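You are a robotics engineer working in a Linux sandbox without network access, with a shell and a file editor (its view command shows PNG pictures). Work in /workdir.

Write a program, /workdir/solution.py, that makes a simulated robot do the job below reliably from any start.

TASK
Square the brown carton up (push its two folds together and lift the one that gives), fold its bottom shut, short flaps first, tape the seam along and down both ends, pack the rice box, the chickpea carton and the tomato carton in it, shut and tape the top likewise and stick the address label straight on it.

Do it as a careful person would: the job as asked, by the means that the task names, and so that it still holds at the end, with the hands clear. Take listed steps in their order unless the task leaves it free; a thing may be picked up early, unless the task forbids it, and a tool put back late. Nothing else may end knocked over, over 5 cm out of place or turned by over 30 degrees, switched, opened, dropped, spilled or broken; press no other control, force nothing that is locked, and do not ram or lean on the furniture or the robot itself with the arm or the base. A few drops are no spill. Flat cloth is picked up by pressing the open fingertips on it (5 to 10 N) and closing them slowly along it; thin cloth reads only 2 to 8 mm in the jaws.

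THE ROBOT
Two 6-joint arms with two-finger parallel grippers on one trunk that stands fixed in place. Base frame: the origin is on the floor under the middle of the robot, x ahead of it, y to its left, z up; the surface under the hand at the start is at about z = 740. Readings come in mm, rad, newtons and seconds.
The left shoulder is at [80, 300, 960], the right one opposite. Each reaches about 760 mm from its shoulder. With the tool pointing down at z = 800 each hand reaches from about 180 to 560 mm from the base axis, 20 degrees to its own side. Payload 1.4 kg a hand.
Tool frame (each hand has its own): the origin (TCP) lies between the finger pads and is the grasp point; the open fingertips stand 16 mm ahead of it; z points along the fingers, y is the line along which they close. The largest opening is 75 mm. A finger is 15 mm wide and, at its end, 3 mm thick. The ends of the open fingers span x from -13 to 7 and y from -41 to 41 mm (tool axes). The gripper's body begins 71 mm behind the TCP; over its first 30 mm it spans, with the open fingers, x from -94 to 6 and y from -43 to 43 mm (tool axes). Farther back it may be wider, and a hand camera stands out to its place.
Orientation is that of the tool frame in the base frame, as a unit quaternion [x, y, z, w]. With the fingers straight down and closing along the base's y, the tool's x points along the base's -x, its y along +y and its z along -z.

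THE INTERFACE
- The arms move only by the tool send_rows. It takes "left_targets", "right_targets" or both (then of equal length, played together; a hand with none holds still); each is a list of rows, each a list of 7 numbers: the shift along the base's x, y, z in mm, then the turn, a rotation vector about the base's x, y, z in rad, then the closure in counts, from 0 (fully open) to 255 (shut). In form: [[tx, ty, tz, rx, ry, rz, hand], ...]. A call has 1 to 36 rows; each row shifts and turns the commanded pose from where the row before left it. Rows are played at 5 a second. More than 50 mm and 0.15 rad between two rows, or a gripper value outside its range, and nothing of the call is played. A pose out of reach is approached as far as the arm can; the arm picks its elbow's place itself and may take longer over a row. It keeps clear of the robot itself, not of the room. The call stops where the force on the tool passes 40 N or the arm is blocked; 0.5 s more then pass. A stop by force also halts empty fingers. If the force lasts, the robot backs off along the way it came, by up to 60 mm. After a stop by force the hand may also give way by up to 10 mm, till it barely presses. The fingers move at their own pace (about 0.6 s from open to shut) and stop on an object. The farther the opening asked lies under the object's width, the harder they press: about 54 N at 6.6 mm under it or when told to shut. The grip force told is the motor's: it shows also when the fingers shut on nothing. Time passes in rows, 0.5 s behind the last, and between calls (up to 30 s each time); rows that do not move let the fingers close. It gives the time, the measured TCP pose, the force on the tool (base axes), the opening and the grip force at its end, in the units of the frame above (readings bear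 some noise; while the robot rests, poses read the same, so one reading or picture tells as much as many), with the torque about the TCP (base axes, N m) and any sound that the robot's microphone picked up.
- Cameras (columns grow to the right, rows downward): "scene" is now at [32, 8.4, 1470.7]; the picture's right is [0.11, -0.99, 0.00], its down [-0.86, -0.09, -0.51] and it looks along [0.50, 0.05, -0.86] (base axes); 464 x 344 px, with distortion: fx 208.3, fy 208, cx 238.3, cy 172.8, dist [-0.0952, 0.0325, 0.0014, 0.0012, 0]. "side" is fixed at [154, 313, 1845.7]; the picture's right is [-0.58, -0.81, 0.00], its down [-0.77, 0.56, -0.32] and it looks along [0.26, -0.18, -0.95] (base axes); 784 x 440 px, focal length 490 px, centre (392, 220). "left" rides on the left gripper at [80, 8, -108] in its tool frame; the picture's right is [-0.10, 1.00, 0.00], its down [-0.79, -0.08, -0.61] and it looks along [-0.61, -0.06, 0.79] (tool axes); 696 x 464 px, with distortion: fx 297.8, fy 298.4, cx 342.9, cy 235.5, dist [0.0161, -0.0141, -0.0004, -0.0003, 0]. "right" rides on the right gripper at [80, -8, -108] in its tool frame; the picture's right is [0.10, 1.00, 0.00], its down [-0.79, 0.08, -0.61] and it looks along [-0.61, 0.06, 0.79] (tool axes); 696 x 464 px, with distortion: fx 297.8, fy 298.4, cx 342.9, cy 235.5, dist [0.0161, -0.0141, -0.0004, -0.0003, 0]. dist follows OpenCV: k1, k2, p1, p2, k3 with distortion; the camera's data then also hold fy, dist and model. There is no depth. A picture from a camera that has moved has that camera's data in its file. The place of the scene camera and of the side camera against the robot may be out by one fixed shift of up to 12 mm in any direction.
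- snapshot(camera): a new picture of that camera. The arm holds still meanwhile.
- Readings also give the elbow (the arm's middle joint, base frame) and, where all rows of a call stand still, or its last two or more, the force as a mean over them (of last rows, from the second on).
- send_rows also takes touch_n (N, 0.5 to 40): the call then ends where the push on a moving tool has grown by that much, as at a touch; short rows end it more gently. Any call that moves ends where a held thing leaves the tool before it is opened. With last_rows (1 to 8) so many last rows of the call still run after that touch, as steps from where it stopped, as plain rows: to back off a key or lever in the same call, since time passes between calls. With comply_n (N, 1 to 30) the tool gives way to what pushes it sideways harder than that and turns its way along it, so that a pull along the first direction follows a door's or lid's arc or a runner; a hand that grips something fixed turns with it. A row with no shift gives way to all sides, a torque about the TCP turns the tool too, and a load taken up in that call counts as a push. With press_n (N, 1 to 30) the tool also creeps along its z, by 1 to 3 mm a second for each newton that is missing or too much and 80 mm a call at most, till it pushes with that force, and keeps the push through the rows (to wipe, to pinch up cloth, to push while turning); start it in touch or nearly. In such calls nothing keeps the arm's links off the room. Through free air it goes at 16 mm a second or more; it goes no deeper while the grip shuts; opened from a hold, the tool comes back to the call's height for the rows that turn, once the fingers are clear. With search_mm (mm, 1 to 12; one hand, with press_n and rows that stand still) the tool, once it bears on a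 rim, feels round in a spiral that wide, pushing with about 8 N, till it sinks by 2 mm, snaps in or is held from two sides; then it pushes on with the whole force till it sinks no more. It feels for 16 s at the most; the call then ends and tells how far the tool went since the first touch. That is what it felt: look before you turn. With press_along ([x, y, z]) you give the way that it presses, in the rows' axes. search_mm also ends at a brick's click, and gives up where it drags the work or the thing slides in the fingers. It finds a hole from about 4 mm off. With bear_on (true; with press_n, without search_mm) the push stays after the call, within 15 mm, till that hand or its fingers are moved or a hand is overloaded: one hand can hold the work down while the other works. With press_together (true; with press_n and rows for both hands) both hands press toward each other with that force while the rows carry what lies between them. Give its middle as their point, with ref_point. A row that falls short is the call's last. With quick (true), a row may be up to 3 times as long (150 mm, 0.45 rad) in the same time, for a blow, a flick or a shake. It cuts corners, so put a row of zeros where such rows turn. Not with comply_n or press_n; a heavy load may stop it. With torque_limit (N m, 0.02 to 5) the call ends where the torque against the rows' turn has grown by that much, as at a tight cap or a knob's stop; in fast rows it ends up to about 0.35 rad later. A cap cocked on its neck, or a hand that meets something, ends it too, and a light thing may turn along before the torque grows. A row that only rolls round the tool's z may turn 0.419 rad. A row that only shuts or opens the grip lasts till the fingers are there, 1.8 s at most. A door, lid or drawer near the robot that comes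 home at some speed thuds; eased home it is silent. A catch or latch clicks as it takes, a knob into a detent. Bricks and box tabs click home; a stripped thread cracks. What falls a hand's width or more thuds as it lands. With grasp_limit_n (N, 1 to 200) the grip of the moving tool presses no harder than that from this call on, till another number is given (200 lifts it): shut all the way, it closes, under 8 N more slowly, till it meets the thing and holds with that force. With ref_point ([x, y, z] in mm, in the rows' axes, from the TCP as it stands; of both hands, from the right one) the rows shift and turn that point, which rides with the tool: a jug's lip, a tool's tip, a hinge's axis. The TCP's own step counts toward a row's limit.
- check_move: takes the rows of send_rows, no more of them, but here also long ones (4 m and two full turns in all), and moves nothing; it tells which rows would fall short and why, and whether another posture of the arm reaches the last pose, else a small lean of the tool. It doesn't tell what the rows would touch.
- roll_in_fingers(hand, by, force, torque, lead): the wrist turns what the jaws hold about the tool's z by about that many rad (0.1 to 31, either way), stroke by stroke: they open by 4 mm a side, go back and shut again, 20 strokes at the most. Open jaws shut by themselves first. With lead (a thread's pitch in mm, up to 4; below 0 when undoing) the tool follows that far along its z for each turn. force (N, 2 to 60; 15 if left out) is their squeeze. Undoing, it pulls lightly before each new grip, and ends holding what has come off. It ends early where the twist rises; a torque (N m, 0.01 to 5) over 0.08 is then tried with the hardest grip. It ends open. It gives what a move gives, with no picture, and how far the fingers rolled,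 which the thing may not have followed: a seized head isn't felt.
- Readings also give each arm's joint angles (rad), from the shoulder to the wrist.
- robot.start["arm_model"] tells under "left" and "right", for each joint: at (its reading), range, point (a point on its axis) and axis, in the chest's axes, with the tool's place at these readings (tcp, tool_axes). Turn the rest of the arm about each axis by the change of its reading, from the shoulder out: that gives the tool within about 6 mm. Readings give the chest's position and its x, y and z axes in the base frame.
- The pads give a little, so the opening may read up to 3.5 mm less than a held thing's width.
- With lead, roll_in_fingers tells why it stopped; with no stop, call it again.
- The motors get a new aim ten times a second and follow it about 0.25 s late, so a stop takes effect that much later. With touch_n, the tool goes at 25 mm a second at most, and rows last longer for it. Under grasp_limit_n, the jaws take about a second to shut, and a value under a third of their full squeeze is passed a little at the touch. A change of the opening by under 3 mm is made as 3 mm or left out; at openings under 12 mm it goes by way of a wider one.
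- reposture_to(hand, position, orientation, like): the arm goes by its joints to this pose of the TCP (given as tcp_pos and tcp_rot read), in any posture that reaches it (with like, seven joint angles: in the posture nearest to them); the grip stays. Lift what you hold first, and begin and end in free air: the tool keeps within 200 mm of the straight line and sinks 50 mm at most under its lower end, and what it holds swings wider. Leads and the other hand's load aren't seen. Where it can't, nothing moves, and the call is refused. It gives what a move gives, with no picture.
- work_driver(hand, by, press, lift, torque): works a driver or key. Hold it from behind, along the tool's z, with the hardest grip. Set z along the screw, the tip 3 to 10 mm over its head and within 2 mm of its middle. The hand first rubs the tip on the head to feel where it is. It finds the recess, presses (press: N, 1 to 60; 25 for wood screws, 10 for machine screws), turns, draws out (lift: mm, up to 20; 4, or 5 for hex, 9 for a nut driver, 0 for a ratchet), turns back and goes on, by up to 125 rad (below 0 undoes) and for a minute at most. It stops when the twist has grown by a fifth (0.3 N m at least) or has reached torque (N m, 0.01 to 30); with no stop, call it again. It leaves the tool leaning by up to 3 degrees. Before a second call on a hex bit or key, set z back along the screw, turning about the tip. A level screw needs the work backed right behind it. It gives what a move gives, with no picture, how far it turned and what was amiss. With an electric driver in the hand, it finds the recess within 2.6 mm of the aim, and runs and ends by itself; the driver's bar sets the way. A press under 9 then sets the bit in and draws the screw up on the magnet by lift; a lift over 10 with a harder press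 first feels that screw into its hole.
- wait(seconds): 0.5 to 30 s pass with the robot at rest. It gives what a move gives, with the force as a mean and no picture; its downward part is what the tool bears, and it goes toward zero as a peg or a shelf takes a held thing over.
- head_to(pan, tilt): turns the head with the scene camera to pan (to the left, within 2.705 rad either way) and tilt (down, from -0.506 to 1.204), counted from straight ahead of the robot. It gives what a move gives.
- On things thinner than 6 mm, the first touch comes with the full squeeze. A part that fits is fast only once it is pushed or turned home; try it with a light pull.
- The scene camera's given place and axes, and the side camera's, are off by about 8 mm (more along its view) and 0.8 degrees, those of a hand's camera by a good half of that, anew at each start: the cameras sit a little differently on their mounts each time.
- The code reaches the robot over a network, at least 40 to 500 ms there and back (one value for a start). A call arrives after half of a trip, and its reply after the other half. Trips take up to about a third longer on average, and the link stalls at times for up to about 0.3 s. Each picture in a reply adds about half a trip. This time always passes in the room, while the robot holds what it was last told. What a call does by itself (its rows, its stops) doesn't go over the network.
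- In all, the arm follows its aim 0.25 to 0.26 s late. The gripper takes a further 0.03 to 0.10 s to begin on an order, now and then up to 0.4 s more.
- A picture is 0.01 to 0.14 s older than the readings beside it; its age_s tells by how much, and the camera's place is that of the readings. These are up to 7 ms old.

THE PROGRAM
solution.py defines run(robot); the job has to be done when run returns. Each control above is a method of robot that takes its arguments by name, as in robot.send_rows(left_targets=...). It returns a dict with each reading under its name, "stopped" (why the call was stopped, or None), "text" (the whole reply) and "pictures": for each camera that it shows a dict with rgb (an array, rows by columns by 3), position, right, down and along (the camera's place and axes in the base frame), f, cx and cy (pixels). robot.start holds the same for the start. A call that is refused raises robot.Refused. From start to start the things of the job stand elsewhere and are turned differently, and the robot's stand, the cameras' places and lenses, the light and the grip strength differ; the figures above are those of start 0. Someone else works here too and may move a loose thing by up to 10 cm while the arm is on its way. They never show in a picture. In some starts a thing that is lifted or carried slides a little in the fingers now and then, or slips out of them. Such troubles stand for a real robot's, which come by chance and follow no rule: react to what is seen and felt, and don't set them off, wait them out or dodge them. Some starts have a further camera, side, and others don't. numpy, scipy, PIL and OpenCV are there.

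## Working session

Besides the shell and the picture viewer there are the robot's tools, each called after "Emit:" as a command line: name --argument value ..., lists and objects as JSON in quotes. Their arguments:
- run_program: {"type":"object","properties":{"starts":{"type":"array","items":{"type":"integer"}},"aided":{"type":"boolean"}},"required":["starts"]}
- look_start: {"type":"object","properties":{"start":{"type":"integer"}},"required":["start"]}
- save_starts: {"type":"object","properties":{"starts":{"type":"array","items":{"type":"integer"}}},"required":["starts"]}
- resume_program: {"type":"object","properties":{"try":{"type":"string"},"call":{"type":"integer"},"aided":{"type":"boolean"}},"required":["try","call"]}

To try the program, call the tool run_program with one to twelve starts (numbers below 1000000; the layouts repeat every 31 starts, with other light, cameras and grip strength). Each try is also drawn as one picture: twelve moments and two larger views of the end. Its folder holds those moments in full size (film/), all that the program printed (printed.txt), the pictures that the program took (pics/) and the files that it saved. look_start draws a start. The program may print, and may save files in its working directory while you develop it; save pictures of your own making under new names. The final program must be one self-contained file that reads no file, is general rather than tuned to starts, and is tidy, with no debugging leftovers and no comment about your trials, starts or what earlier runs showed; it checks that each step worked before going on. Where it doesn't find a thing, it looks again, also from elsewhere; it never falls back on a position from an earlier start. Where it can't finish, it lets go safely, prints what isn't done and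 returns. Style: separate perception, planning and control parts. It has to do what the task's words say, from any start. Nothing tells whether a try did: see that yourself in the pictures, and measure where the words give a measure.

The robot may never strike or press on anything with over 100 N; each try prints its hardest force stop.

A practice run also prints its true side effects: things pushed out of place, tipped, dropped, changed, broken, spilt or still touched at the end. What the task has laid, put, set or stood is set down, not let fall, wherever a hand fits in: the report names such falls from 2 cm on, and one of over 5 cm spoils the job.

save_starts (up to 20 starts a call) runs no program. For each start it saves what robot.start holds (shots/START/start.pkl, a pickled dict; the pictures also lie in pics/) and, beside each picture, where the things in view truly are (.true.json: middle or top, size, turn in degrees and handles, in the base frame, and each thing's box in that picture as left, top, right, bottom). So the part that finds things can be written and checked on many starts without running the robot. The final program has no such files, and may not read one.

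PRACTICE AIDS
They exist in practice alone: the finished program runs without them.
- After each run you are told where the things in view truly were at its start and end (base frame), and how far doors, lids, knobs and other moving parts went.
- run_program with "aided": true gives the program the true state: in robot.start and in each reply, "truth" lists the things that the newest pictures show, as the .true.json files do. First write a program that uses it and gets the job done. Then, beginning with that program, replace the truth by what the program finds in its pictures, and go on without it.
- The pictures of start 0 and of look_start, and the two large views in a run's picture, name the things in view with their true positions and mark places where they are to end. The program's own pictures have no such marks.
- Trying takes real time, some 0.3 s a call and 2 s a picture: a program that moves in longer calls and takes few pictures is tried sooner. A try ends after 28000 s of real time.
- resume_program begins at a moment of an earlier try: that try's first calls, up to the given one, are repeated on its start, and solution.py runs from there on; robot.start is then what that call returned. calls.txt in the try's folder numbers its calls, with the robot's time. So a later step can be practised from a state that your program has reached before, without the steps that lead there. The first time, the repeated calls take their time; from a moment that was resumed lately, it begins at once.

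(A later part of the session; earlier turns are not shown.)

```bash
cd /workdir && sed -n 315,358p src/30_job.py; cat src/40_run.py; cat src/20_control.py
```

```text
    def tumble(self, planner, start, goal):
        """Gives the carton a quarter turn, from where it is if that is about the start and the hands can do it there."""
        room = self.room
        if room.carton.distance(start) > 70 or planner(room.imagined(room.carton, GUN, *ITEMS), goal).fit < 0.15:
            self.bring(start)
        if planner(room, goal).fit < 0.15:
            keep_clear = np.vstack([Workplace.ZONE, planner(room.imagined(room.carton, GUN, *ITEMS), goal).spheres()])
            for name in (*ITEMS, GUN):
                self.clear_away(name, keep_clear)
        self.transfer(lambda: planner(room, goal))

    def stand(self):
        room, place = self.room, self.workplace
        if room.carton.tip == 0:
            self.tumble(Standing, place.side, place.standing)
        for _ in range(2):
            if abs(room.carton.skew) > 7:
                if Standing(room, place.standing).fit < 0.1:
                    self.bring(place.standing)
                self.transfer(lambda: Standing(room, place.standing))

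    def turn_over(self):
        room = self.room
        if room.carton.tip == 90:
            self.turning = fittest((Turning(room, xy) for xy in Turning.PLACES), 0.55).checked()
            self.tumble(Carrying, self.turning.first, self.turning.side)
        if room.carton.tip != 270:
            self.tumble(Carrying, self.turning.side.but(tip=room.carton.tip), self.turning.upright)

    # ---- flaps

    def arrived(self, hand, pose, what):
        if self.hands.pose(hand)[0][2] > pose[0][2] + 20:
            raise Failure("a %s flap did not go down" % what)

    def fold_short(self):
        H, room = self.hands, self.room
        paths = self.approach(lambda: Creasing(room, np.linspace(-22, 152, 11))).paths
        H.play(paths, speed=80)
        for hand in HANDS:
            self.arrived(hand, paths[hand][-1], "short")
            H.go(hand, *short_flap_path(hand, room.carton, Creasing.HOME), speed=60, rest=1)
            self.eyes.peek()  # DEV
            H.go(hand, paths[hand][-1], speed=80)


def run(robot):
    job = Job(robot)
    steps = job.steps()
    for k, (_, step) in enumerate(steps):
        try:
            job.persist(step)
        except Exception as failure:
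            print("Not done: %s (%s)." % ("; ".join(name for name, _ in steps[k:]), failure))
            break
    for what, step in (("clear the hands", job.let_go), ("put the tape gun back", job.return_gun)):
        try:
            job.persist(step)
        except Exception as failure:
            print("Not done: %s (%s)." % (what, failure))


# ---------------------------------------------------------------- control

class Hands:
    """Plays paths on both arms. A waypoint is a pose, with a list of (force, tool point) if the tool is to push."""

    def __init__(self, robot, room):
        self.robot, self.room = robot, room
        self.read = robot.start
        self.aim = {h: self.pose(h) for h in HANDS}
        self.goal = dict(self.aim)
        self.closure = {h: 0 for h in HANDS}
        self.weight = {h: [] for h in HANDS}
        self.held = {h: NOTHING for h in HANDS}

    def load(self, hand, spheres=NOTHING, weight=()):
        """Tells what a hand holds: its spheres and its (force, point) in the tool frame."""
        self.held[hand], self.weight[hand] = spheres, list(weight)

    def pose(self, hand):
        return (np.array(self.read[hand + "_tcp_pos"], float),
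                Rot.from_quat(self.read[hand + "_tcp_rot"]).as_matrix())

    def tip(self, hand):
        return compose(self.pose(hand), (TIP, np.eye(3)))[0]

    def span(self):
        return np.linalg.norm(self.tip("left") - self.tip("right"))

    def force(self, hand):  # DEV
        return np.array(self.read[hand + "_ft_force"], float)  # DEV

    def opening(self, hand):
        return float(self.read[hand + "_opening"])

    def heard(self):
        """The sounds of the last call."""
        return " ".join(line[6:] for line in self.read["text"].splitlines() if line.startswith("heard"))

    def set_opening(self, hand, mm):
        """The opening that the next rows of this hand ask for."""
        self.closure[hand] = int(np.clip(round(255 * (1 - mm / 75.0)), 0, 255))

    def command(self, hand, waypoint):
        return ARM[hand].pushing(*waypoint[:2], self.weight[hand] + (waypoint[2] if len(waypoint) > 2 else []))

    def rows(self, paths, speed, spin):
        """Rows for each hand; the hands pass their waypoints together."""
        rows = {h: [] for h in paths}
        at = {h: self.aim[h] for h in paths}
        for k in range(max(len(p) for p in paths.values())):
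            steps = {}
            for h, path in paths.items():
                p, R = self.command(h, path[min(k, len(path) - 1)])
                steps[h] = np.concatenate([p - at[h][0], rotvec(R @ at[h][1].T)])
                at[h] = p, R
            n = max(max(np.linalg.norm(s[:3]) / min(speed / 5, 48), np.linalg.norm(s[3:]) / min(spin / 5, 0.145))
                    for s in steps.values())
            n = max(1, int(np.ceil(n - 1e-6)))
            for h, s in steps.items():
                rows[h] += [s / n] * n
        return rows

    def send(self, rows, **options):
        """One call of the robot. True if all rows were played."""
        self.read = self.robot.send_rows(**options, **{
            h + "_targets": [[float(x) for x in row] + [self.closure[h]] for row in r] for h, r in rows.items()})
        ended = bool(self.read["stopped"]) or "out of reach" in self.read["text"]
        for h, r in rows.items():
            if ended or "press_n" in options:
                self.aim[h] = self.goal[h] = self.pose(h)
            else:
                for row in r:
                    self.aim[h] = self.aim[h][0] + row[:3], Rot.from_rotvec(row[3:]).as_matrix() @ self.aim[h][1]
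        self.trace(rows)  # DEV
        for h in HANDS:
            if len(self.held[h]) and (self.opening(h) < 12 or "left the tool" in self.read["text"]):
                self.load(h)
                raise Dropped("the %s hand lost what it held" % h)
        return not ended

    def play(self, paths, speed=200.0, spin=0.7, rest=0, **options):
        """Moves the hands through their waypoints. True if they went all the way."""
        rows = {h: r + [np.zeros(6)] * rest for h, r in self.rows(paths, speed, spin).items()}
        self.goal.update({h: path[-1][:2] for h, path in paths.items()})
        return all(self.send({h: r[first:first + 36] for h, r in rows.items()}, **options)
                   for first in range(0, len(next(iter(rows.values()))), 36))

    def carry(self, poses, force):
        """Both hands press on what is between them and take it through these poses, one to a row.
        False if they come closer on the way: then it has left them."""
        spans = []
        for part in [poses[:1] * 8] + [poses[k:k + 5] for k in range(0, len(poses) - 1, 4)]:
            rows = [np.concatenate([b[0] - a[0], rotvec(b[1] @ a[1].T)]) for a, b in zip(part, part[1:])]
            middle = part[0][0] - self.pose("right")[0]
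            through = self.send({h: rows for h in HANDS}, press_n=force, press_together=True, ref_point=middle.tolist())
            spans.append(self.span())
            self.tilt(part)  # DEV
            if not through or spans[-1] < max(spans[-3:]) - 9:
                print('   SLIP', np.array(spans))  # DEV
                return False
        print('   spans', np.array(spans).round().astype(int))  # DEV
        return True

    def go(self, hand, *waypoints, **options):
        return self.play({hand: list(waypoints)}, **options)

    def shift(self, hand, d, **options):
        return self.go(hand, (self.goal[hand][0] + d, self.goal[hand][1]), **options)

    def bear(self, hand, pose, force):
        """Presses the fingertips down on what lies at about that pose, whatever its height."""
        for _ in range(2):
            self.go(hand, pressed(pose, force), speed=60, rest=1)
            pose = raised(pose, self.tip(hand)[2] - (pose[0] + pose[1] @ TIP)[2])

    def grip(self, hand, mm, rest=3, **options):
        """Opens or shuts the fingers where they are; gives the opening."""
        self.set_opening(hand, mm)
        self.send({hand: [np.zeros(6)] * (rest + 1)}, **options)
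        return self.opening(hand)

    def settle(self, *hands):
        """In free air: lets the next rows make up what the tool lies off its goal."""
        for h in hands:
            self.aim[h] = self.command(h, self.pose(h))

    def trim(self, hand, normal):
        """In touch: lets the next rows make up what the tool lies off its goal, but for the way along the normal."""
        (p, R), (aim_p, aim_R), (goal_p, goal_R) = self.pose(hand), self.aim[hand], self.goal[hand]
        off = p - goal_p
        self.aim[hand] = aim_p + off - normal * (off @ normal), R @ goal_R.T @ aim_R

    def spheres(self, hand):
        return spheres_at(hand, [self.pose(hand)], self.opening(hand), self.held[hand])[0]

    def move(self, hand, pose, *without):
        """Takes a hand to a pose on a path that is clear of the room, but for the named things."""
        other = HANDS[hand == "left"]
        opening = max(self.opening(hand), 75 * (1 - self.closure[hand] / 255))
        for _ in range(2):
            q = route(hand, ARM[hand].joints(self.pose(hand)), ARM[hand].joints(pose), opening, self.held[hand],
                      self.room.boxes(*without), self.spheres(other))
            if q is None:
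                raise Failure("no free way for the %s hand" % hand)
            through = self.play({hand: thinned(list(zip(*ARM[hand].place(q[:-1]))) + [pose])}, speed=240.0)
            self.settle(hand)
            if through or np.linalg.norm(self.pose(hand)[0] - pose[0]) < 12:
                self.goal[hand] = pose
                return
        raise Failure("the %s hand was held up on its way" % hand)

    def picture(self, camera):
        reply = self.robot.snapshot(camera=camera)
        self.seen(camera, reply)  # DEV
        return reply["pictures"][camera]


def thinned(poses):
    """Leaves out poses that are less than a row apart."""
    kept = [poses[0]]
    for pose, after in zip(poses[1:], poses[2:]):
        if np.linalg.norm(after[0] - kept[-1][0]) > 46 or np.linalg.norm(rotvec(after[1] @ kept[-1][1].T)) > 0.135:
            kept.append(pose)
    return kept + poses[1:][-1:]
```

```bash
cd /workdir && sed -n 1,330p src/15_plans.py
```

```text
# ---------------------------------------------------------------- planning: grasps, places and paths

def fitness(hand, poses, opening, boxes, held=NOTHING):
    """1 for poses well within reach and clear of the boxes, 0 or less for those that are not."""
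    margin = reach(hand, poses) / 0.2
    if margin <= 0:
        return margin
    return min(1.0, margin, clearance(spheres_at(hand, poses, opening, held), boxes) / 25)


class Plan:
    """fit: the lowest score among the choices made; the plan can be played if that is above zero.
    A plan for the carton has paths for both hands, which begin in free air with the fingers at its opening."""
    fit, opening = 1.0, 0.0

    def choose(self, candidates, score):
        top, choice = max(((score(c), c) for c in candidates), key=lambda pair: pair[0])
        self.fit = min(self.fit, top)
        return choice

    def checked(self):
        print('    plan', type(self).__name__, round(self.fit, 2))  # DEV
        if self.fit <= 0:
            raise Failure("no way found for " + type(self).__name__.lower())
        return self


def fittest(plans, enough=0.7):
    """The first plan that fits well, or else the best."""
    tried = []
    for plan in plans:
        if plan.fit >= enough:
            return plan
        tried.append(plan)
    return max(tried, key=lambda plan: plan.fit)


def between(start, goal, k):
    """The carton on its way from one place to another."""
    return start.but(xy=start.centre + (goal.centre - start.centre) * k, psi=start.psi + (goal.psi - start.psi) * k)


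def leaning(hand, point, lean):
    """A tool orientation that points down, leaning away from the arm's shoulder."""
    return turn(EZ, heading(point - ARM[hand].base)) @ turn(EY, -lean) @ frame(-EZ, EY)


def along_seam(hand, carton, tilt, lean):
    """A tool that comes from its own end of the carton, tilted from upright, with the camera outward."""
    outward = carton.left * SIDE[hand]
    return turn(carton.left, -lean) @ frame_zx(-EZ - outward * np.tan(np.radians(tilt)), outward)


def pressed(pose, force):
    """A waypoint at which the fingertips push down."""
    return pose[0], pose[1], [(-EZ * force, TIP)]


# ---- things in one hand

def grasp_from_above(point, lean, yaw=0):
    """A tool pose in a lying thing's frame that closes across the thing's y; with no yaw the camera is towards -x."""
    return np.array(point, float), turn(EZ, yaw) @ turn(EY, -lean) @ frame(-EZ, EY)


TAPING_GRASP = grasp_from_above((-45, -17, -5), 0, 180)


def grasps_of(room, name):
    if name == GUN:
        return [grasp_from_above((-80, -17, -3), lean) for lean in (10, 20, 30, 0)] + [TAPING_GRASP]
    return [grasp_from_above((0, 0, room.sizes[name][2] / 2 - 12), lean, yaw) for lean in (5, 15, 25, 35) for yaw in (0, 180)]


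def grasp_fitness(room, name, pose, grasp):
    tool = compose(pose, grasp)
    others = room.boxes(name, "table") if room.carton_in_way else room.boxes(name, "table", "carton")
    return fitness(HAND_FOR[name], [tool, raised(tool, 60)], 75, others)


def best_fitness(room, name, pose, grasps):
    return max(grasp_fitness(room, name, pose, grasp) for grasp in grasps)


class Taking(Plan):
    def __init__(self, room, name, grasp):
        self.grasp, self.fit = grasp, grasp_fitness(room, name, room.poses[name], grasp)


class Moving(Plan):
    """A grasp that serves both where a thing is and where it is to go."""

    def __init__(self, room, name, place):
        self.place = place
        self.grasp = self.choose(grasps_of(room, name), lambda g: min(
            grasp_fitness(room, name, pose, g) for pose in (room.poses[name], place)))


def working_grasps(room, name):
    """The grasps by which a thing can do its part."""
    if name == GUN:
        return [TAPING_GRASP]
    upright = room.imagined(Carton((450, 0), 90, tip=270, shut=1, short=Carton.SPREAD))
    return [option[1] for option in Packing.options(upright, name) if option[0] > 0.65]


def parking(room, name, working, keep_clear, for_now=False):
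    """The move to the nearest place that is clear of some spheres and where a working grasp is easy, or for now any."""
    now, hand, others = room.poses[name], HAND_FOR[name], room.boxes(name, "table")
    taking = best_fitness(room, name, now, grasps_of(room, name))
    if taking <= 0.05:
        raise Failure("the %s is out of reach" % name)
    places = [(vec(x, SIDE[hand] * y, now[0][2]), turn(EZ, yaw)) for x in range(280, 660, 20) for y in range(240, 740, 20)
              for yaw in range(-180, 180, 15)]
    places.sort(key=lambda p: np.linalg.norm(p[0] - now[0]) + 30 * np.linalg.norm(p[1] - now[1]))
    makeshift = [(0.3, grasps_of(room, name), 25), (0.15, grasps_of(room, name), 14)]
    for least, wanted, gap in [(0.7, working, 25), (0.3, working, 25)] + makeshift * for_now:
        for place in places:
            parts = [part.moved(place) for part in room.parts(name)]
            if parts[len(parts) // 2].corners()[:, 0].min() < room.edge + 10:
                continue
            grasps = [g for g in wanted if reach(hand, [compose(place, g)]) > 0.2 * least]
            if not grasps or clearance(keep_clear, parts) < gap or clearance(room.spheres(name, place), others) < gap + 10:
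                continue
            if best_fitness(room, name, place, grasps) > least:
                plan = Moving(room, name, place)
                if plan.fit > min(least, taking) / 2:
                    return plan
    raise Failure("no free place for the " + name)


class Fetching(Plan):
    """Fingertips pressed on top of a thing slide it to where it can be grasped, by a wanted grasp if that can be."""
    PUSH, PULL = 12.0, 7.0

    def __init__(self, room, name, wanted):
        hand, (p, R), part = HAND_FOR[name], room.poses[name], room.parts(name)[name == GUN]
        top, others = p + R @ (part.centre + EZ * part.half[2]), room.boxes(name, "table")
        lying = room.spheres(name, (p, R))

        def worth(shift):
            gap = clearance(lying + np.append(shift, 0) * vec(0.4, 0.7, 1)[:, None, None], others)
            if gap < min(10, clearance(lying, others)) or top[0] + shift[0] < room.edge + 90:
                return -1.0
            return min(0.7, gap / 60 + 0.3, max(best_fitness(room, name, (p + shift, R), wanted), best_fitness(
                room, name, (p + shift, R), grasps_of(room, name)) / 2)) - np.linalg.norm(shift) / 2000

        def path(choice):
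            tool = leaning(hand, top, choice[0]) @ turn(EZ, choice[1])
            return [tool_at(tool, top + shift * k) for k in (0, 0.2, 0.6, 1.1)]

        shift = self.choose([turn(EZ, a) @ EX * d for a in range(90, 271, 15) for d in range(60, 320, 30)], worth)
        self.pull = unit(shift) * self.PULL - EZ * self.PUSH
        self.path = path(self.choose(itertools.product(range(0, 60, 5), (-90, 0, 90)), lambda c: min(0.6, fitness(
            hand, path(c) + [raised(path(c)[0], 50)], 0, others)) - c[0] / 300 + abs(c[1]) / 9000))


# ---- opening the carton

class Dragging(Plan):
    """Two fingertips pressed on the flat carton slide it over the table; it stays behind them a little."""
    LAG = 12.0

    def __init__(self, room, goal):
        way = [between(room.carton, goal, k) for k in np.linspace(0, 1 + self.LAG / room.carton.distance(goal), 6)]
        boxes, self.paths = room.boxes("table", "carton"), {}
        for hand, spots in (("left", (70, 95, 40)), ("right", (-240, -265, -200))):
            def path(choice):
                points = [c.point(choice[0], -choice[1], TABLE + 12) for c in way]
                poses = [tool_at(leaning(hand, p, choice[2]), p) for p in points]
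                return [raised(poses[0], 50)] + poses + [raised(poses[-1], 60)]

            self.paths[hand] = path(self.choose(itertools.product(spots, (0, 20, 35), (5, 12, 20)),
                                                lambda c: fitness(hand, path(c), 0, boxes) - c[2] / 200))


class Squaring(Plan):
    """Fingertip paths that raise the flat carton: the left tip at the fold that stays down, the right at the other."""
    OUTSIDE, BEYOND = 25.0, 139.0

    def __init__(self, room):
        self.carton = room.carton
        boxes = room.boxes("table", "carton")

        def score(hand, **choice):
            vars(self).update(choice)
            return fitness(hand, self.sweep(hand), 0, boxes)

        self.lean = self.choose((15, 20, 8), lambda c: score("left", lean=c))
        self.swing = self.choose(range(0, 60, 5), lambda c: score("right", swing=c))
        self.paths = {hand: self.sweep(hand) for hand in HANDS}

    def tool(self, hand, tilt):
        c = self.carton
        R = turn(c.ahead, -SIDE[hand] * tilt)
        R = R @ turn(c.left, -self.lean) if hand == "left" else turn(EZ, -self.swing) @ R
        return R @ frame(-EZ, c.left)

    def spoke(self, angle):
        """The direction of the end walls when the carton is open by that angle."""
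        return EZ * np.sin(np.radians(angle)) - self.carton.left * np.cos(np.radians(angle))

    def fold(self, hand, angle):
        c = self.carton
        low = c.point(c.LENGTH / 2, 0, TABLE)
        return low if hand == "left" else low - c.left * c.LENGTH + self.spoke(angle) * c.WIDTH + EZ * c.BOARD

    def at(self, hand, angle):
        tilts = (36, 36, 45, 45) if hand == "left" else (45, 55, 55, 45)
        return tool_at(self.tool(hand, np.interp(angle, (0, 30, 90, 120), tilts)), self.fold(hand, angle))

    def outside(self, hand):
        """Where a fingertip comes down to the table."""
        point = self.fold(hand, 0) + self.carton.left * SIDE[hand] * self.OUTSIDE
        return tool_at(self.at(hand, 0)[1], vec(point[0], point[1], TABLE))

    def squeezing(self, hand, drift, angle, force):
        """A waypoint at which the fingertips push the folds together. drift: where the fold was felt, less where it was seen."""
        line = unit(self.fold("left", angle) - self.fold("right", angle))
        p, R = self.at(hand, angle)
        if hand == "left":
            return p + drift, R, [(-line * vec(1, 1, 0) * force - EZ * (2 + 0.15 * force), TIP)]
        return p + drift - EZ * min(angle, 6), R, [(line * force, TIP)]

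    def span(self, angle):
        return np.linalg.norm(self.fold("left", angle) - self.fold("right", angle))

    def bending(self, drift, angle, force, back=0.0):
        """A waypoint at which the right fingertips alone bend the walls past square, so that they stay square."""
        p, R = self.at("right", angle)
        return p + drift + self.spoke(angle) * back, R, [(-(self.spoke(angle) + EZ) / 2 * force, TIP)]

    def sweep(self, hand):
        return [raised(self.outside(hand), 60), self.outside(hand)] + \
               [self.at(hand, a) for a in (0, 30, 60, 90) + (() if hand == "left" else (self.BEYOND,))]


# ---- the carton between both hands

class Clamping(Plan):
    """A way of holding the carton between both hands by its end walls, and the poses of the line between them."""
    OUTSIDE = 26.0

    def follow(self, start, goal, spot, marks):
        """Takes a spot (y, z) of the carton through marks: the share of the travel, the height and the hands' turn."""
        first, last = (c.centre + c.axes @ vec(0, *spot) - EZ * TABLE for c in (start, goal))

        def pose(share, height, angle):
            return (vec(*(first + (last - first) * share)[:2], TABLE + height),
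                    turn(EZ, start.psi + (goal.psi - start.psi) * min(share, 1)) @ turn(EX, angle))

        marks = np.array([(0, first[2], 0), *marks, (1, last[2], marks[-1][2])])
        travel = start.distance(start.but(xy=start.centre + last - first, psi=goal.psi))
        counts = [int(np.ceil(step.max() / 14)) or 6 for step in np.abs(np.diff(marks, axis=0)) * vec(travel, 1, 2.5)]
        self.goal, self.overhang, self.ends = goal, start.overhang(150), (pose(*marks[0]), pose(*marks[-1]))
        self.way = [pose(*mark) for a, b, n in zip(marks, marks[1:], counts) for mark in np.linspace(a, b, n + 1)[1:]][:-1]

    @property
    def paths(self):
        return {hand: [self.at(hand, self.ends[0], gap) for gap in (self.gap(hand) + 12, 8)] for hand in HANDS}

    def at(self, hand, pose, outside=0.0):
        return compose(pose, tool_at(self.tools[hand], EX * SIDE[hand] * (Carton.END + outside)))

    def gap(self, hand):
        return self.OUTSIDE + self.overhang * (hand == "right")

    def sweep(self, hand):
        return [self.at(hand, pose) for pose in self.way[::3]] + \
               [self.at(hand, self.ends[0], self.gap(hand)), self.at(hand, self.ends[1], self.OUTSIDE)]

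    def spheres(self):
        return np.vstack([spheres_at(hand, self.sweep(hand), self.opening).reshape(-1, 4) for hand in HANDS])


class Standing(Clamping):
    """Open fingers, flat on the end walls, square the limp carton and stand it bottom up if it is not so already."""
    opening, force, SPLAY = 60.0, 10.0, 14.0

    def __init__(self, room, goal):
        start, boxes, self.tools = room.carton, room.boxes("carton"), {}

        def score(choice):
            back, spot = turn(EX, choice[0] + start.tip) @ EZ, vec(0, 0, choice[1])
            cartons = [start.but(tip=tip) for tip in range(start.tip, 91, 15)]
            self.follow(start, goal, spot[1:], [(k, (c.centre + c.axes @ spot)[2] - TABLE + 20, c.tip - start.tip)
                                                for k, c in zip(np.linspace(0, 1, len(cartons)), cartons)])
            for h in HANDS:
                self.tools[h] = frame_zx(-SIDE[h] * EX + back * np.tan(np.radians(self.SPLAY)), -back)
            return min(fitness(h, self.sweep(h), self.opening, boxes) for h in HANDS) - choice[1] / 400

        score(self.choose(itertools.product(range(85, 125, 5), (0, 20, 40)), score))


class Carrying(Clamping):
    """Closed fingertips carry the carton, or let it swing a quarter turn, by a spot from which it hangs as it is to rest."""
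    SPOTS = {0: (0, 15), 90: (16, 0), 180: (-13, -30), 270: (-10, 0), 360: (-13, 30)}
    TUMBLES = {(90, 180): ((0, -62), [(0, 165, 20), (0.1, 218, 55), (0.45, 203, 55), (0.8, 190, 55), (1.2, 176, 55)]),
               (180, 270): ((-36, 30), [(1, 100, 35), (1, 126, 60), (1, 126, 60)]),
               (360, 270): ((-36, -30), [(1, 100, -35), (1, 126, -60), (1, 126, -60)])}

    def __init__(self, room, goal):
        start, boxes, self.tools = room.carton, room.boxes("carton"), {}
        self.force = 6.0 if all(name in room.poses for name in ITEMS) else 10.0
        spot = self.SPOTS[start.tip]
        height = (start.centre + start.axes @ vec(0, *spot))[2] - TABLE + (2 if start.tip == 0 else 14)
        self.follow(start, goal, *self.TUMBLES.get((start.tip, goal.tip), (spot, [(0, height, 0), (1, height, 0)])))
        for hand in HANDS:
            def score(choice):
                lean, swing = choice
                self.tools[hand] = turn(EZ, swing) @ turn(EX, -lean) @ frame(-EZ - EX * SIDE[hand] * np.tan(np.radians(50)), EX)
                return fitness(hand, self.sweep(hand), 0, boxes) - abs(lean - 30) / 1000 - abs(swing) / 200

            swings = (0, -20, 20) if abs(start.psi - goal.psi) > 20 else (0,)
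            score(self.choose(itertools.product(range(-20, 110, 10), swings), score))


class Workplace(Plan):
    """A place where the flat carton can be squared and stood up, and the spheres that have to be free for that."""
    PLACES = [((x, y), psi) for y, psi in ((0, 90), (25, 95), (55, 100), (-20, 90)) for x in (472, 455, 440, 420, 400, 380)]
    ZONE = Box((480, -70, TABLE + 22), (300, 540, 44)).spheres()  # stays free for the squared carton

    def __init__(self, room, xy, psi):
        side = self.side = Carton(xy, psi, skew=18)
        self.flat = side.but(xy=side.centre - side.left * Squaring.OUTSIDE, flat=True)
        self.standing = Carton((min(xy[0], max(435, room.edge + 92)), xy[1]), psi, tip=90)
        room = room.imagined(room.carton, GUN, *ITEMS)
        plans = Squaring(room.imagined(self.flat)), Standing(room.imagined(side), self.standing)
```

```bash
cd /workdir && sed -n 330,625p src/15_plans.py
```

```text
        plans = Squaring(room.imagined(self.flat)), Standing(room.imagined(side), self.standing)
        lane = np.vstack([between(room.carton, self.flat, k).box.spheres() for k in (0, 0.5, 1)])
        feeder = [part.moved(room.poses[FEEDER]) for part in FEEDER_PARTS]
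        self.fit = min(plans[0].fit, 1.3 * plans[1].fit, Creasing(room.imagined(self.standing), (-22, 90, 170)).fit,
                       clearance(lane, feeder) / 15 + 0.5, (xy[0] - room.edge - 70) / 20)
        sweeps = [spheres_at(hand, plans[0].sweep(hand), 0).reshape(-1, 4) for hand in HANDS] + [plans[1].spheres()]
        self.keep_clear = np.vstack([self.ZONE, lane, np.vstack(sweeps) + vec(0, 0, 0, 10)])


class Turning(Plan):
    """Where the carton stands bottom up, lies on its side and stands upright when it is turned over in two quarters."""
    PLACES = [(x, y) for y in (0, -30, -60, -90) for x in (455, 475, 435, 495, 515, 535)]

    def __init__(self, room, xy):
        x, y = xy
        self.side = room.carton.but(xy=xy, psi=90, tip=180)
        self.first = self.side.but(xy=(max(x - 45, room.edge + 80), y), tip=90)
        self.upright = self.side.but(xy=(x - 15, y), tip=270)
        self.fit = (x - room.edge - 140) / 20
        for start, goal in ((self.first, self.side), (self.side, self.upright), (room.carton, self.first)):
            if self.fit > 0:
                self.fit = min(self.fit, Carrying(room.imagined(start), goal).fit)


# ---- flaps

def short_flap_path(hand, carton, angles, across=0.0):
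    """A closed fingertip takes a short flap through these angles."""
    return [tool_at(along_seam(hand, carton, np.interp(angle, (40, 100, 145, 175, 186), (60, 40, 22, 4, -5)), 10 - across / 5),
                    carton.on_short_flap(SIDE[hand], angle, across, 60)) for angle in angles]


class Creasing(Plan):
    """Closed fingertips fold both short flaps in, from the first angle to the last."""
    HOME = (170, 186)  # folded right against the wall, a flap springs back to level

    def __init__(self, room, angles, right_across=0.0):
        self.paths = {"left": short_flap_path("left", room.carton, angles),
                      "right": short_flap_path("right", room.carton, angles, right_across)}
        self.fit = min(fitness(hand, self.paths[hand], 0, room.boxes("carton")) for hand in HANDS)


class Spreading(Plan):
    """Closed fingertips bend both short flaps outward."""

    def __init__(self, room):
        c, self.carton, self.paths = room.carton, room.carton, {}
        for hand in HANDS:
            R = turn(c.ahead, -SIDE[hand] * 12) @ turn(c.left, -18) @ frame(-EZ, c.left)
            poses = [tool_at(R, c.on_short_flap(SIDE[hand], angle, 0, 62)) for angle in np.linspace(30, -80, 8)]
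            self.paths[hand] = [raised(poses[0], 55)] + poses
        self.fit = min(fitness(hand, self.paths[hand], 0, room.boxes("carton")) for hand in HANDS)


class Bending(Plan):
    """The left fingers pinch the end of the near (away = -1) or far (away = 1) long flap and turn it about its hinge.
    Pushed instead, an upright flap would tip the light carton over."""
    opening, ANGLES, DEPTH, OUT = 56.0, (0, 25, 50, 76), 24.0, 58.0

    def __init__(self, room, away):
        self.carton, self.away, boxes = room.carton, away, room.boxes("carton")

        def score(choice):
            self.tilt, self.roll = choice
            return fitness("left", [self.at(a) for a in self.ANGLES] + [self.at(0, 55), self.at(Carton.BENT, 55)],
                           self.opening, boxes) - self.tilt / 300 + self.roll / 50

        score(self.choose(itertools.product((0, 10, 20, 30), (1, -1)), score))
        self.paths = {"left": [self.at(0, 55), self.at(0)]}

    def at(self, angle, back=0.0):
        c = self.carton
        point = c.on_long_flap(self.away, angle, c.LENGTH / 2 - self.DEPTH + back, self.OUT)
        inward = unit(c.on_long_flap(self.away, angle, 0, 0) - c.on_long_flap(self.away, angle, 0, 1))
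        return tool_at(frame_zx(inward * np.tan(np.radians(self.tilt)) - c.left, inward * self.roll), point)


class Folding(Plan):
    """The closed left fingertips push a long flap from an angle on till it is shut."""
    FORCE = 4.5

    def __init__(self, room, away, first=36, along=80, holding=None):
        """holding: where the right hand holds a short flap down meanwhile."""
        c = self.carton = room.carton
        self.away, self.angles = away, np.arange(first, 91, 18)
        points = [c.on_long_flap(away, a, along, np.interp(a, (0, 36, 90), (64, 62, 54))) for a in self.angles]
        points = [points[0] - unit(self.push(first)) * gap for gap in (45, 22)] + points + [points[-1] + EZ * 75]
        boxes, opposite = room.boxes("carton"), c.long_flap(-away, c.long[away < 0])

        def path(choice):
            R = along_seam("left", c, choice[0], 0) @ turn(EX, -choice[1]) @ turn(EZ, choice[2])
            return [tool_at(R, point) for point in points]

        def score(choice):
            poses = path(choice)
            margin = reach("left", poses) / 0.3
            if margin <= 0:
                return margin
            s = spheres_at("left", poses, 0)
            palm = s[:, 2 * len(FINGER):]
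            gaps = [clearance(s, boxes), clearance(s[2:], [opposite]), clearance(palm, [c.body()]),
                    *[clearance(palm[k], [c.long_flap(away, a)]) for k, a in enumerate(self.angles, 2)]]
            if holding:
                gaps.append(gap_between(s[:6], spheres_at("right", [holding], 0)).min() / 2)
            return min(1.0, margin, min(gaps) / 25) - 0.3 + 0.3 * poses[0][1][:, 2] @ unit(self.push((first + 90) / 2))

        poses = path(self.choose(itertools.product((15, 30, 45, 58), (-15, 0, 15, 30, 45), (-90, -45, 0, 45, 90)), score))
        self.paths = {"left": poses[:2]}
        self.arc = [pose + ([(self.push(a), TIP)],) for a, pose in zip(self.angles, poses[2:])]

    def push(self, angle):
        return (-self.carton.ahead * self.away * np.cos(np.radians(angle)) - EZ * np.sin(np.radians(angle))) * self.FORCE

    def against(self, pose, force):
        """Waypoints at which the right fingertips, bearing down at a pose, take up the push."""
        return [pose + ([(-self.push(a) * vec(1, 1, 0) - EZ * force, TIP)],) for a in self.angles]


def long_flap_fit(room, away):
    """How well a long flap can be bent and then pushed shut where the carton stands."""
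    bent = room.imagined(room.carton.but(long=(Carton.FOLDED, Carton.BENT)))
    return min(Bending(room, away).fit, 1.5 * Folding(bent, away).fit)


class Closing(Plan):
    """A place where both long flaps can be shut and taped."""

    def __init__(self, room):
        self.carton = room.carton
        self.fit = min(long_flap_fit(room, -1), long_flap_fit(room, 1))
        if self.fit > 0:
            self.fit = min(self.fit, Taping(room).fit)


# ---- packing

class Packing(Plan):
    """An item's way over a spread short flap and down to its place near the right end, where the left flap misses it."""
    PLACES = {RICE: (1, 0), CHICKPEA: (-1, 0), TOMATO: (0, 42)}  # the side of the carton, and the height of what lies below
    ALONG, ACROSS, TILT = -33.0, 42.0, 13.0

    def __init__(self, room, name):
        _, self.grasp, *self.choice = self.choose(
            self.options(room, name), lambda o: min(o[0], grasp_fitness(room, name, room.poses[name], o[1])))

    @classmethod
    def options(cls, room, name):
        """For each grasp: its score in the carton, the grasp, the same with the item's ends not told apart, and a pitch."""
        for lean, back in itertools.product((8, 14, 20, 26), (-15, 0, 12)):
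            grasp = grasp_from_above((-back, 0, room.sizes[name][2] / 2 - 11), lean)
            fit, pitch = max((cls.inside(room, name, grasp, pitch) - pitch / 1000, pitch) for pitch in (0, 10, 20, 30))
            yield from ((fit, turned(grasp, yaw), grasp, pitch) for yaw in (0, 180))

    @classmethod
    def way(cls, room, name, grasp, pitch):
        """The tool's poses; near a wall the item tilts so that the hand stays clear."""
        c, side, (away, floor) = room.carton, SIDE[HAND_FOR[name]], cls.PLACES[name]
        poses, over = [], 180 - floor
        for along, across, height, nose in ((side * 190, 0, over, pitch), (side * 50, 0, over - 15, pitch),
                                            (cls.ALONG, 0.5, 70, pitch / 2), (cls.ALONG, 1, 45, 0), (cls.ALONG, 1, 0, 0)):
            R = turn(c.left, -cls.TILT * across * away) @ turn(EZ, heading(-side * c.left)) @ turn(EY, -nose)
            low = np.min(room.parts(name)[0].corners() @ R[2])
            poses.append(compose((c.point(along, across * away * cls.ACROSS, TABLE + 2 * c.BOARD + floor + height - low), R), grasp))
        return poses

    @classmethod
    def inside(cls, room, name, grasp, pitch):
        hand, way = HAND_FOR[name], cls.way(room, name, grasp, pitch)
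        spheres, shell = spheres_at(hand, way, 56), room.carton.shell()
        gaps = clearance(spheres[:3], shell), clearance(spheres[3:], shell[1:3] + shell[4:])
        return min(1.0, reach(hand, way) / 0.25, min(gaps) / 15)


class Filling(Plan):
    """A place where the upright carton can be packed and shut."""
    PLACES = [((x, 0), 90) for x in (420, 435, 450, 470)]

    def __init__(self, room):
        c = self.carton = room.carton
        spread = room.imagined(c.but(short=c.SPREAD))
        self.fit = min(Spreading(room).fit, long_flap_fit(room, 1),
                       *[max(option[0] for option in Packing.options(spread, name)) - 0.1 for name in ITEMS])


def turned(pose, yaw):
    return compose((np.zeros(3), turn(EZ, yaw)), pose)


# ---- tape and label

class Taping(Plan):
    """The gun's roller goes up the right wall, along the seam and down the left wall; the left hand steadies the carton."""
    WALL, TAIL, FIRST_NOSE = Carton.END + ROLLER_RADIUS, 60.0, -18.0
    PLACES = [((462, -112), 95.5), ((480, -100), 98), ((490, -90), 100)]
    ROLLER_IN_TOOL = compose(inverse(TAPING_GRASP), (ROLLER, np.eye(3)))[0]
    USUAL_OFFSET = (0.0, 0.0, 10.0)  # where the readings put the roller less where it is: along, across, up

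    def __init__(self, room):
        self.room, self.carton = room, room.carton
        self.offset = vec(*self.USUAL_OFFSET)
        self.gun = room.spheres(GUN, inverse(TAPING_GRASP))
        self.beside = (-self.WALL - 75, TABLE + ROLLER_RADIUS - self.carton.rim, self.FIRST_NOSE)
        self.level, self.hold = self.beyond_gun()
        self.stops = [(-40, 0), (-40, 58), (15, 58), (62, (58 + self.level) / 2), (Carton.END - 14, self.level)]  # along, nose
        first = [self.at(-self.WALL - 20, height, self.FIRST_NOSE) for height in (-self.TAIL, 25)]
        top = [self.at(along, ROLLER_RADIUS, nose) for along, nose in self.stops]
        self.fit = min(self.fit, fitness("right", first + top, 24, room.boxes("carton", GUN), self.gun),
                       reach("right", [self.at(*self.beside)]) / 0.2,
                       reach("left", [self.on_seam(80, 56), self.on_seam(0, 40)]) / 0.2)

    def at(self, along, height, nose, press=(0, 0)):
        """A waypoint by the roller's place, the nose's angle from straight down, and the push to the left and down."""
        c = self.carton
        u = -EZ * np.cos(np.radians(nose)) - c.left * np.sin(np.radians(nose))
        R = np.column_stack([u, np.cross(-c.ahead, u), -c.ahead])
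        gun = tool_at(R, c.point(*(vec(along, 0, c.rim + height) + self.offset)), ROLLER)
        return compose(gun, TAPING_GRASP) + ([(c.left * press[0] - EZ * press[1], self.ROLLER_IN_TOOL)],)

    def roller(self, tool):
        """Where the roller is at a pose of the tool: along, across, up."""
        return self.carton.offsets(tool[0] + tool[1] @ self.ROLLER_IN_TOOL) - self.offset

    def off(self, tool):
        """The tool's pose with the gun drawn away from the carton, wherever it was."""
        along, _, height = self.roller(tool)
        return tool[0] + self.carton.left * (40 * np.sign(along) if height < 0 else -30) + EZ * 110, tool[1]

    def on_seam(self, height, tilt):
        """The open left fingers, one on each long flap."""
        c = self.carton
        return tool_at(along_seam("left", c, tilt, 0), c.point(50, 0, c.rim + height))

    def beyond_gun(self):
        """The nose's angle at the last corner, and the left fingertips on the far flap with the arm passing over the gun."""
        c, guns = self.carton, {}
        for level in (100, 94, 88, 82, 76):
            last = [self.at(Carton.END - 10, 25, level), self.at(self.WALL + 10, -10, level - 4),
                    self.at(self.WALL + 10, -self.TAIL, level - 16)]
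            guns[level] = (spheres_at("right", last, 24, self.gun),
                           fitness("right", last, 24, self.room.boxes("carton", GUN), self.gun))

        def pose(along, swing, lean, roll):
            point = c.point(along, 55, c.rim)
            return tool_at(turn(EZ, swing) @ leaning("left", point, lean) @ turn(EZ, roll), point)

        def score(choice):
            (gun, fit), hold = guns[choice[0]], pose(*choice[1:])
            fit = min(fit, reach("left", [hold, raised(hold, 35)]) / 0.25)
            if fit <= 0:
                return fit
            s = spheres_at("left", [hold], 0)[0]
            return min(fit, clearance(s[2 * len(FINGER):], [c.body()]) / 20, (gap_between(s, gun).min() - 10) / 45)

        choice = self.choose(itertools.product(guns, (-40, -10, 20), (-20, 0), (25, 32, 39, 46), (45, 90)), score)
        self.choice = choice  # DEV
        return choice[0], pose(*choice[1:])


class Labelling(Plan):
    """The left hand pinches the label's free end and lays it on the near half of the top; the right one presses it down."""
    ACROSS, PITCH, DEPTH = -36.0, 30.0, 15.0

    def __init__(self, room):
        c = self.carton = room.carton
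        self.place = c.point(0, self.ACROSS, c.rim), turn(EZ, heading(-c.ahead))

        def score(choice):
            self.pitch, self.roll = choice
            taking = [self.taking(room.poses[FEEDER], *at) for at in ((0, 0), (0, 70), (60, 30))]
            return min(fitness("left", taking, 30, room.boxes(FEEDER)),
                       fitness("left", [self.laying(5), self.laying(90)], 0, room.boxes("carton"))) - self.pitch / 300

        score(self.choose(itertools.product((10, 20, 30, 40), (1, -1)), score))

    def pinch(self, pitch):
        """The left tool in the label's frame."""
        return tool_at(turn(EX, -pitch) @ frame(EY, EZ * self.roll), EY * (self.DEPTH - LABEL[1] / 2))

    def taking(self, label, back=0.0, height=0.0):
        p, R = compose(label, self.pinch(self.pitch))
        return p - label[1][:, 1] * back + EZ * height, R

    def laying(self, height, back=0.0):
        p, R = compose(self.place, self.pinch(self.PITCH))
        return p + EZ * height + self.carton.left * back, R

    def pressing(self, along, across):
        c = self.carton
        return tool_at(along_seam("right", c, 30, 10), c.point(along, self.ACROSS + across, c.rim))


REST = {h: (vec(230, SIDE[h] * 520, 990), turn(EZ, SIDE[h] * 50) @ frame(vec(0.3, 0, -1), EY)) for h in HANDS}
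```

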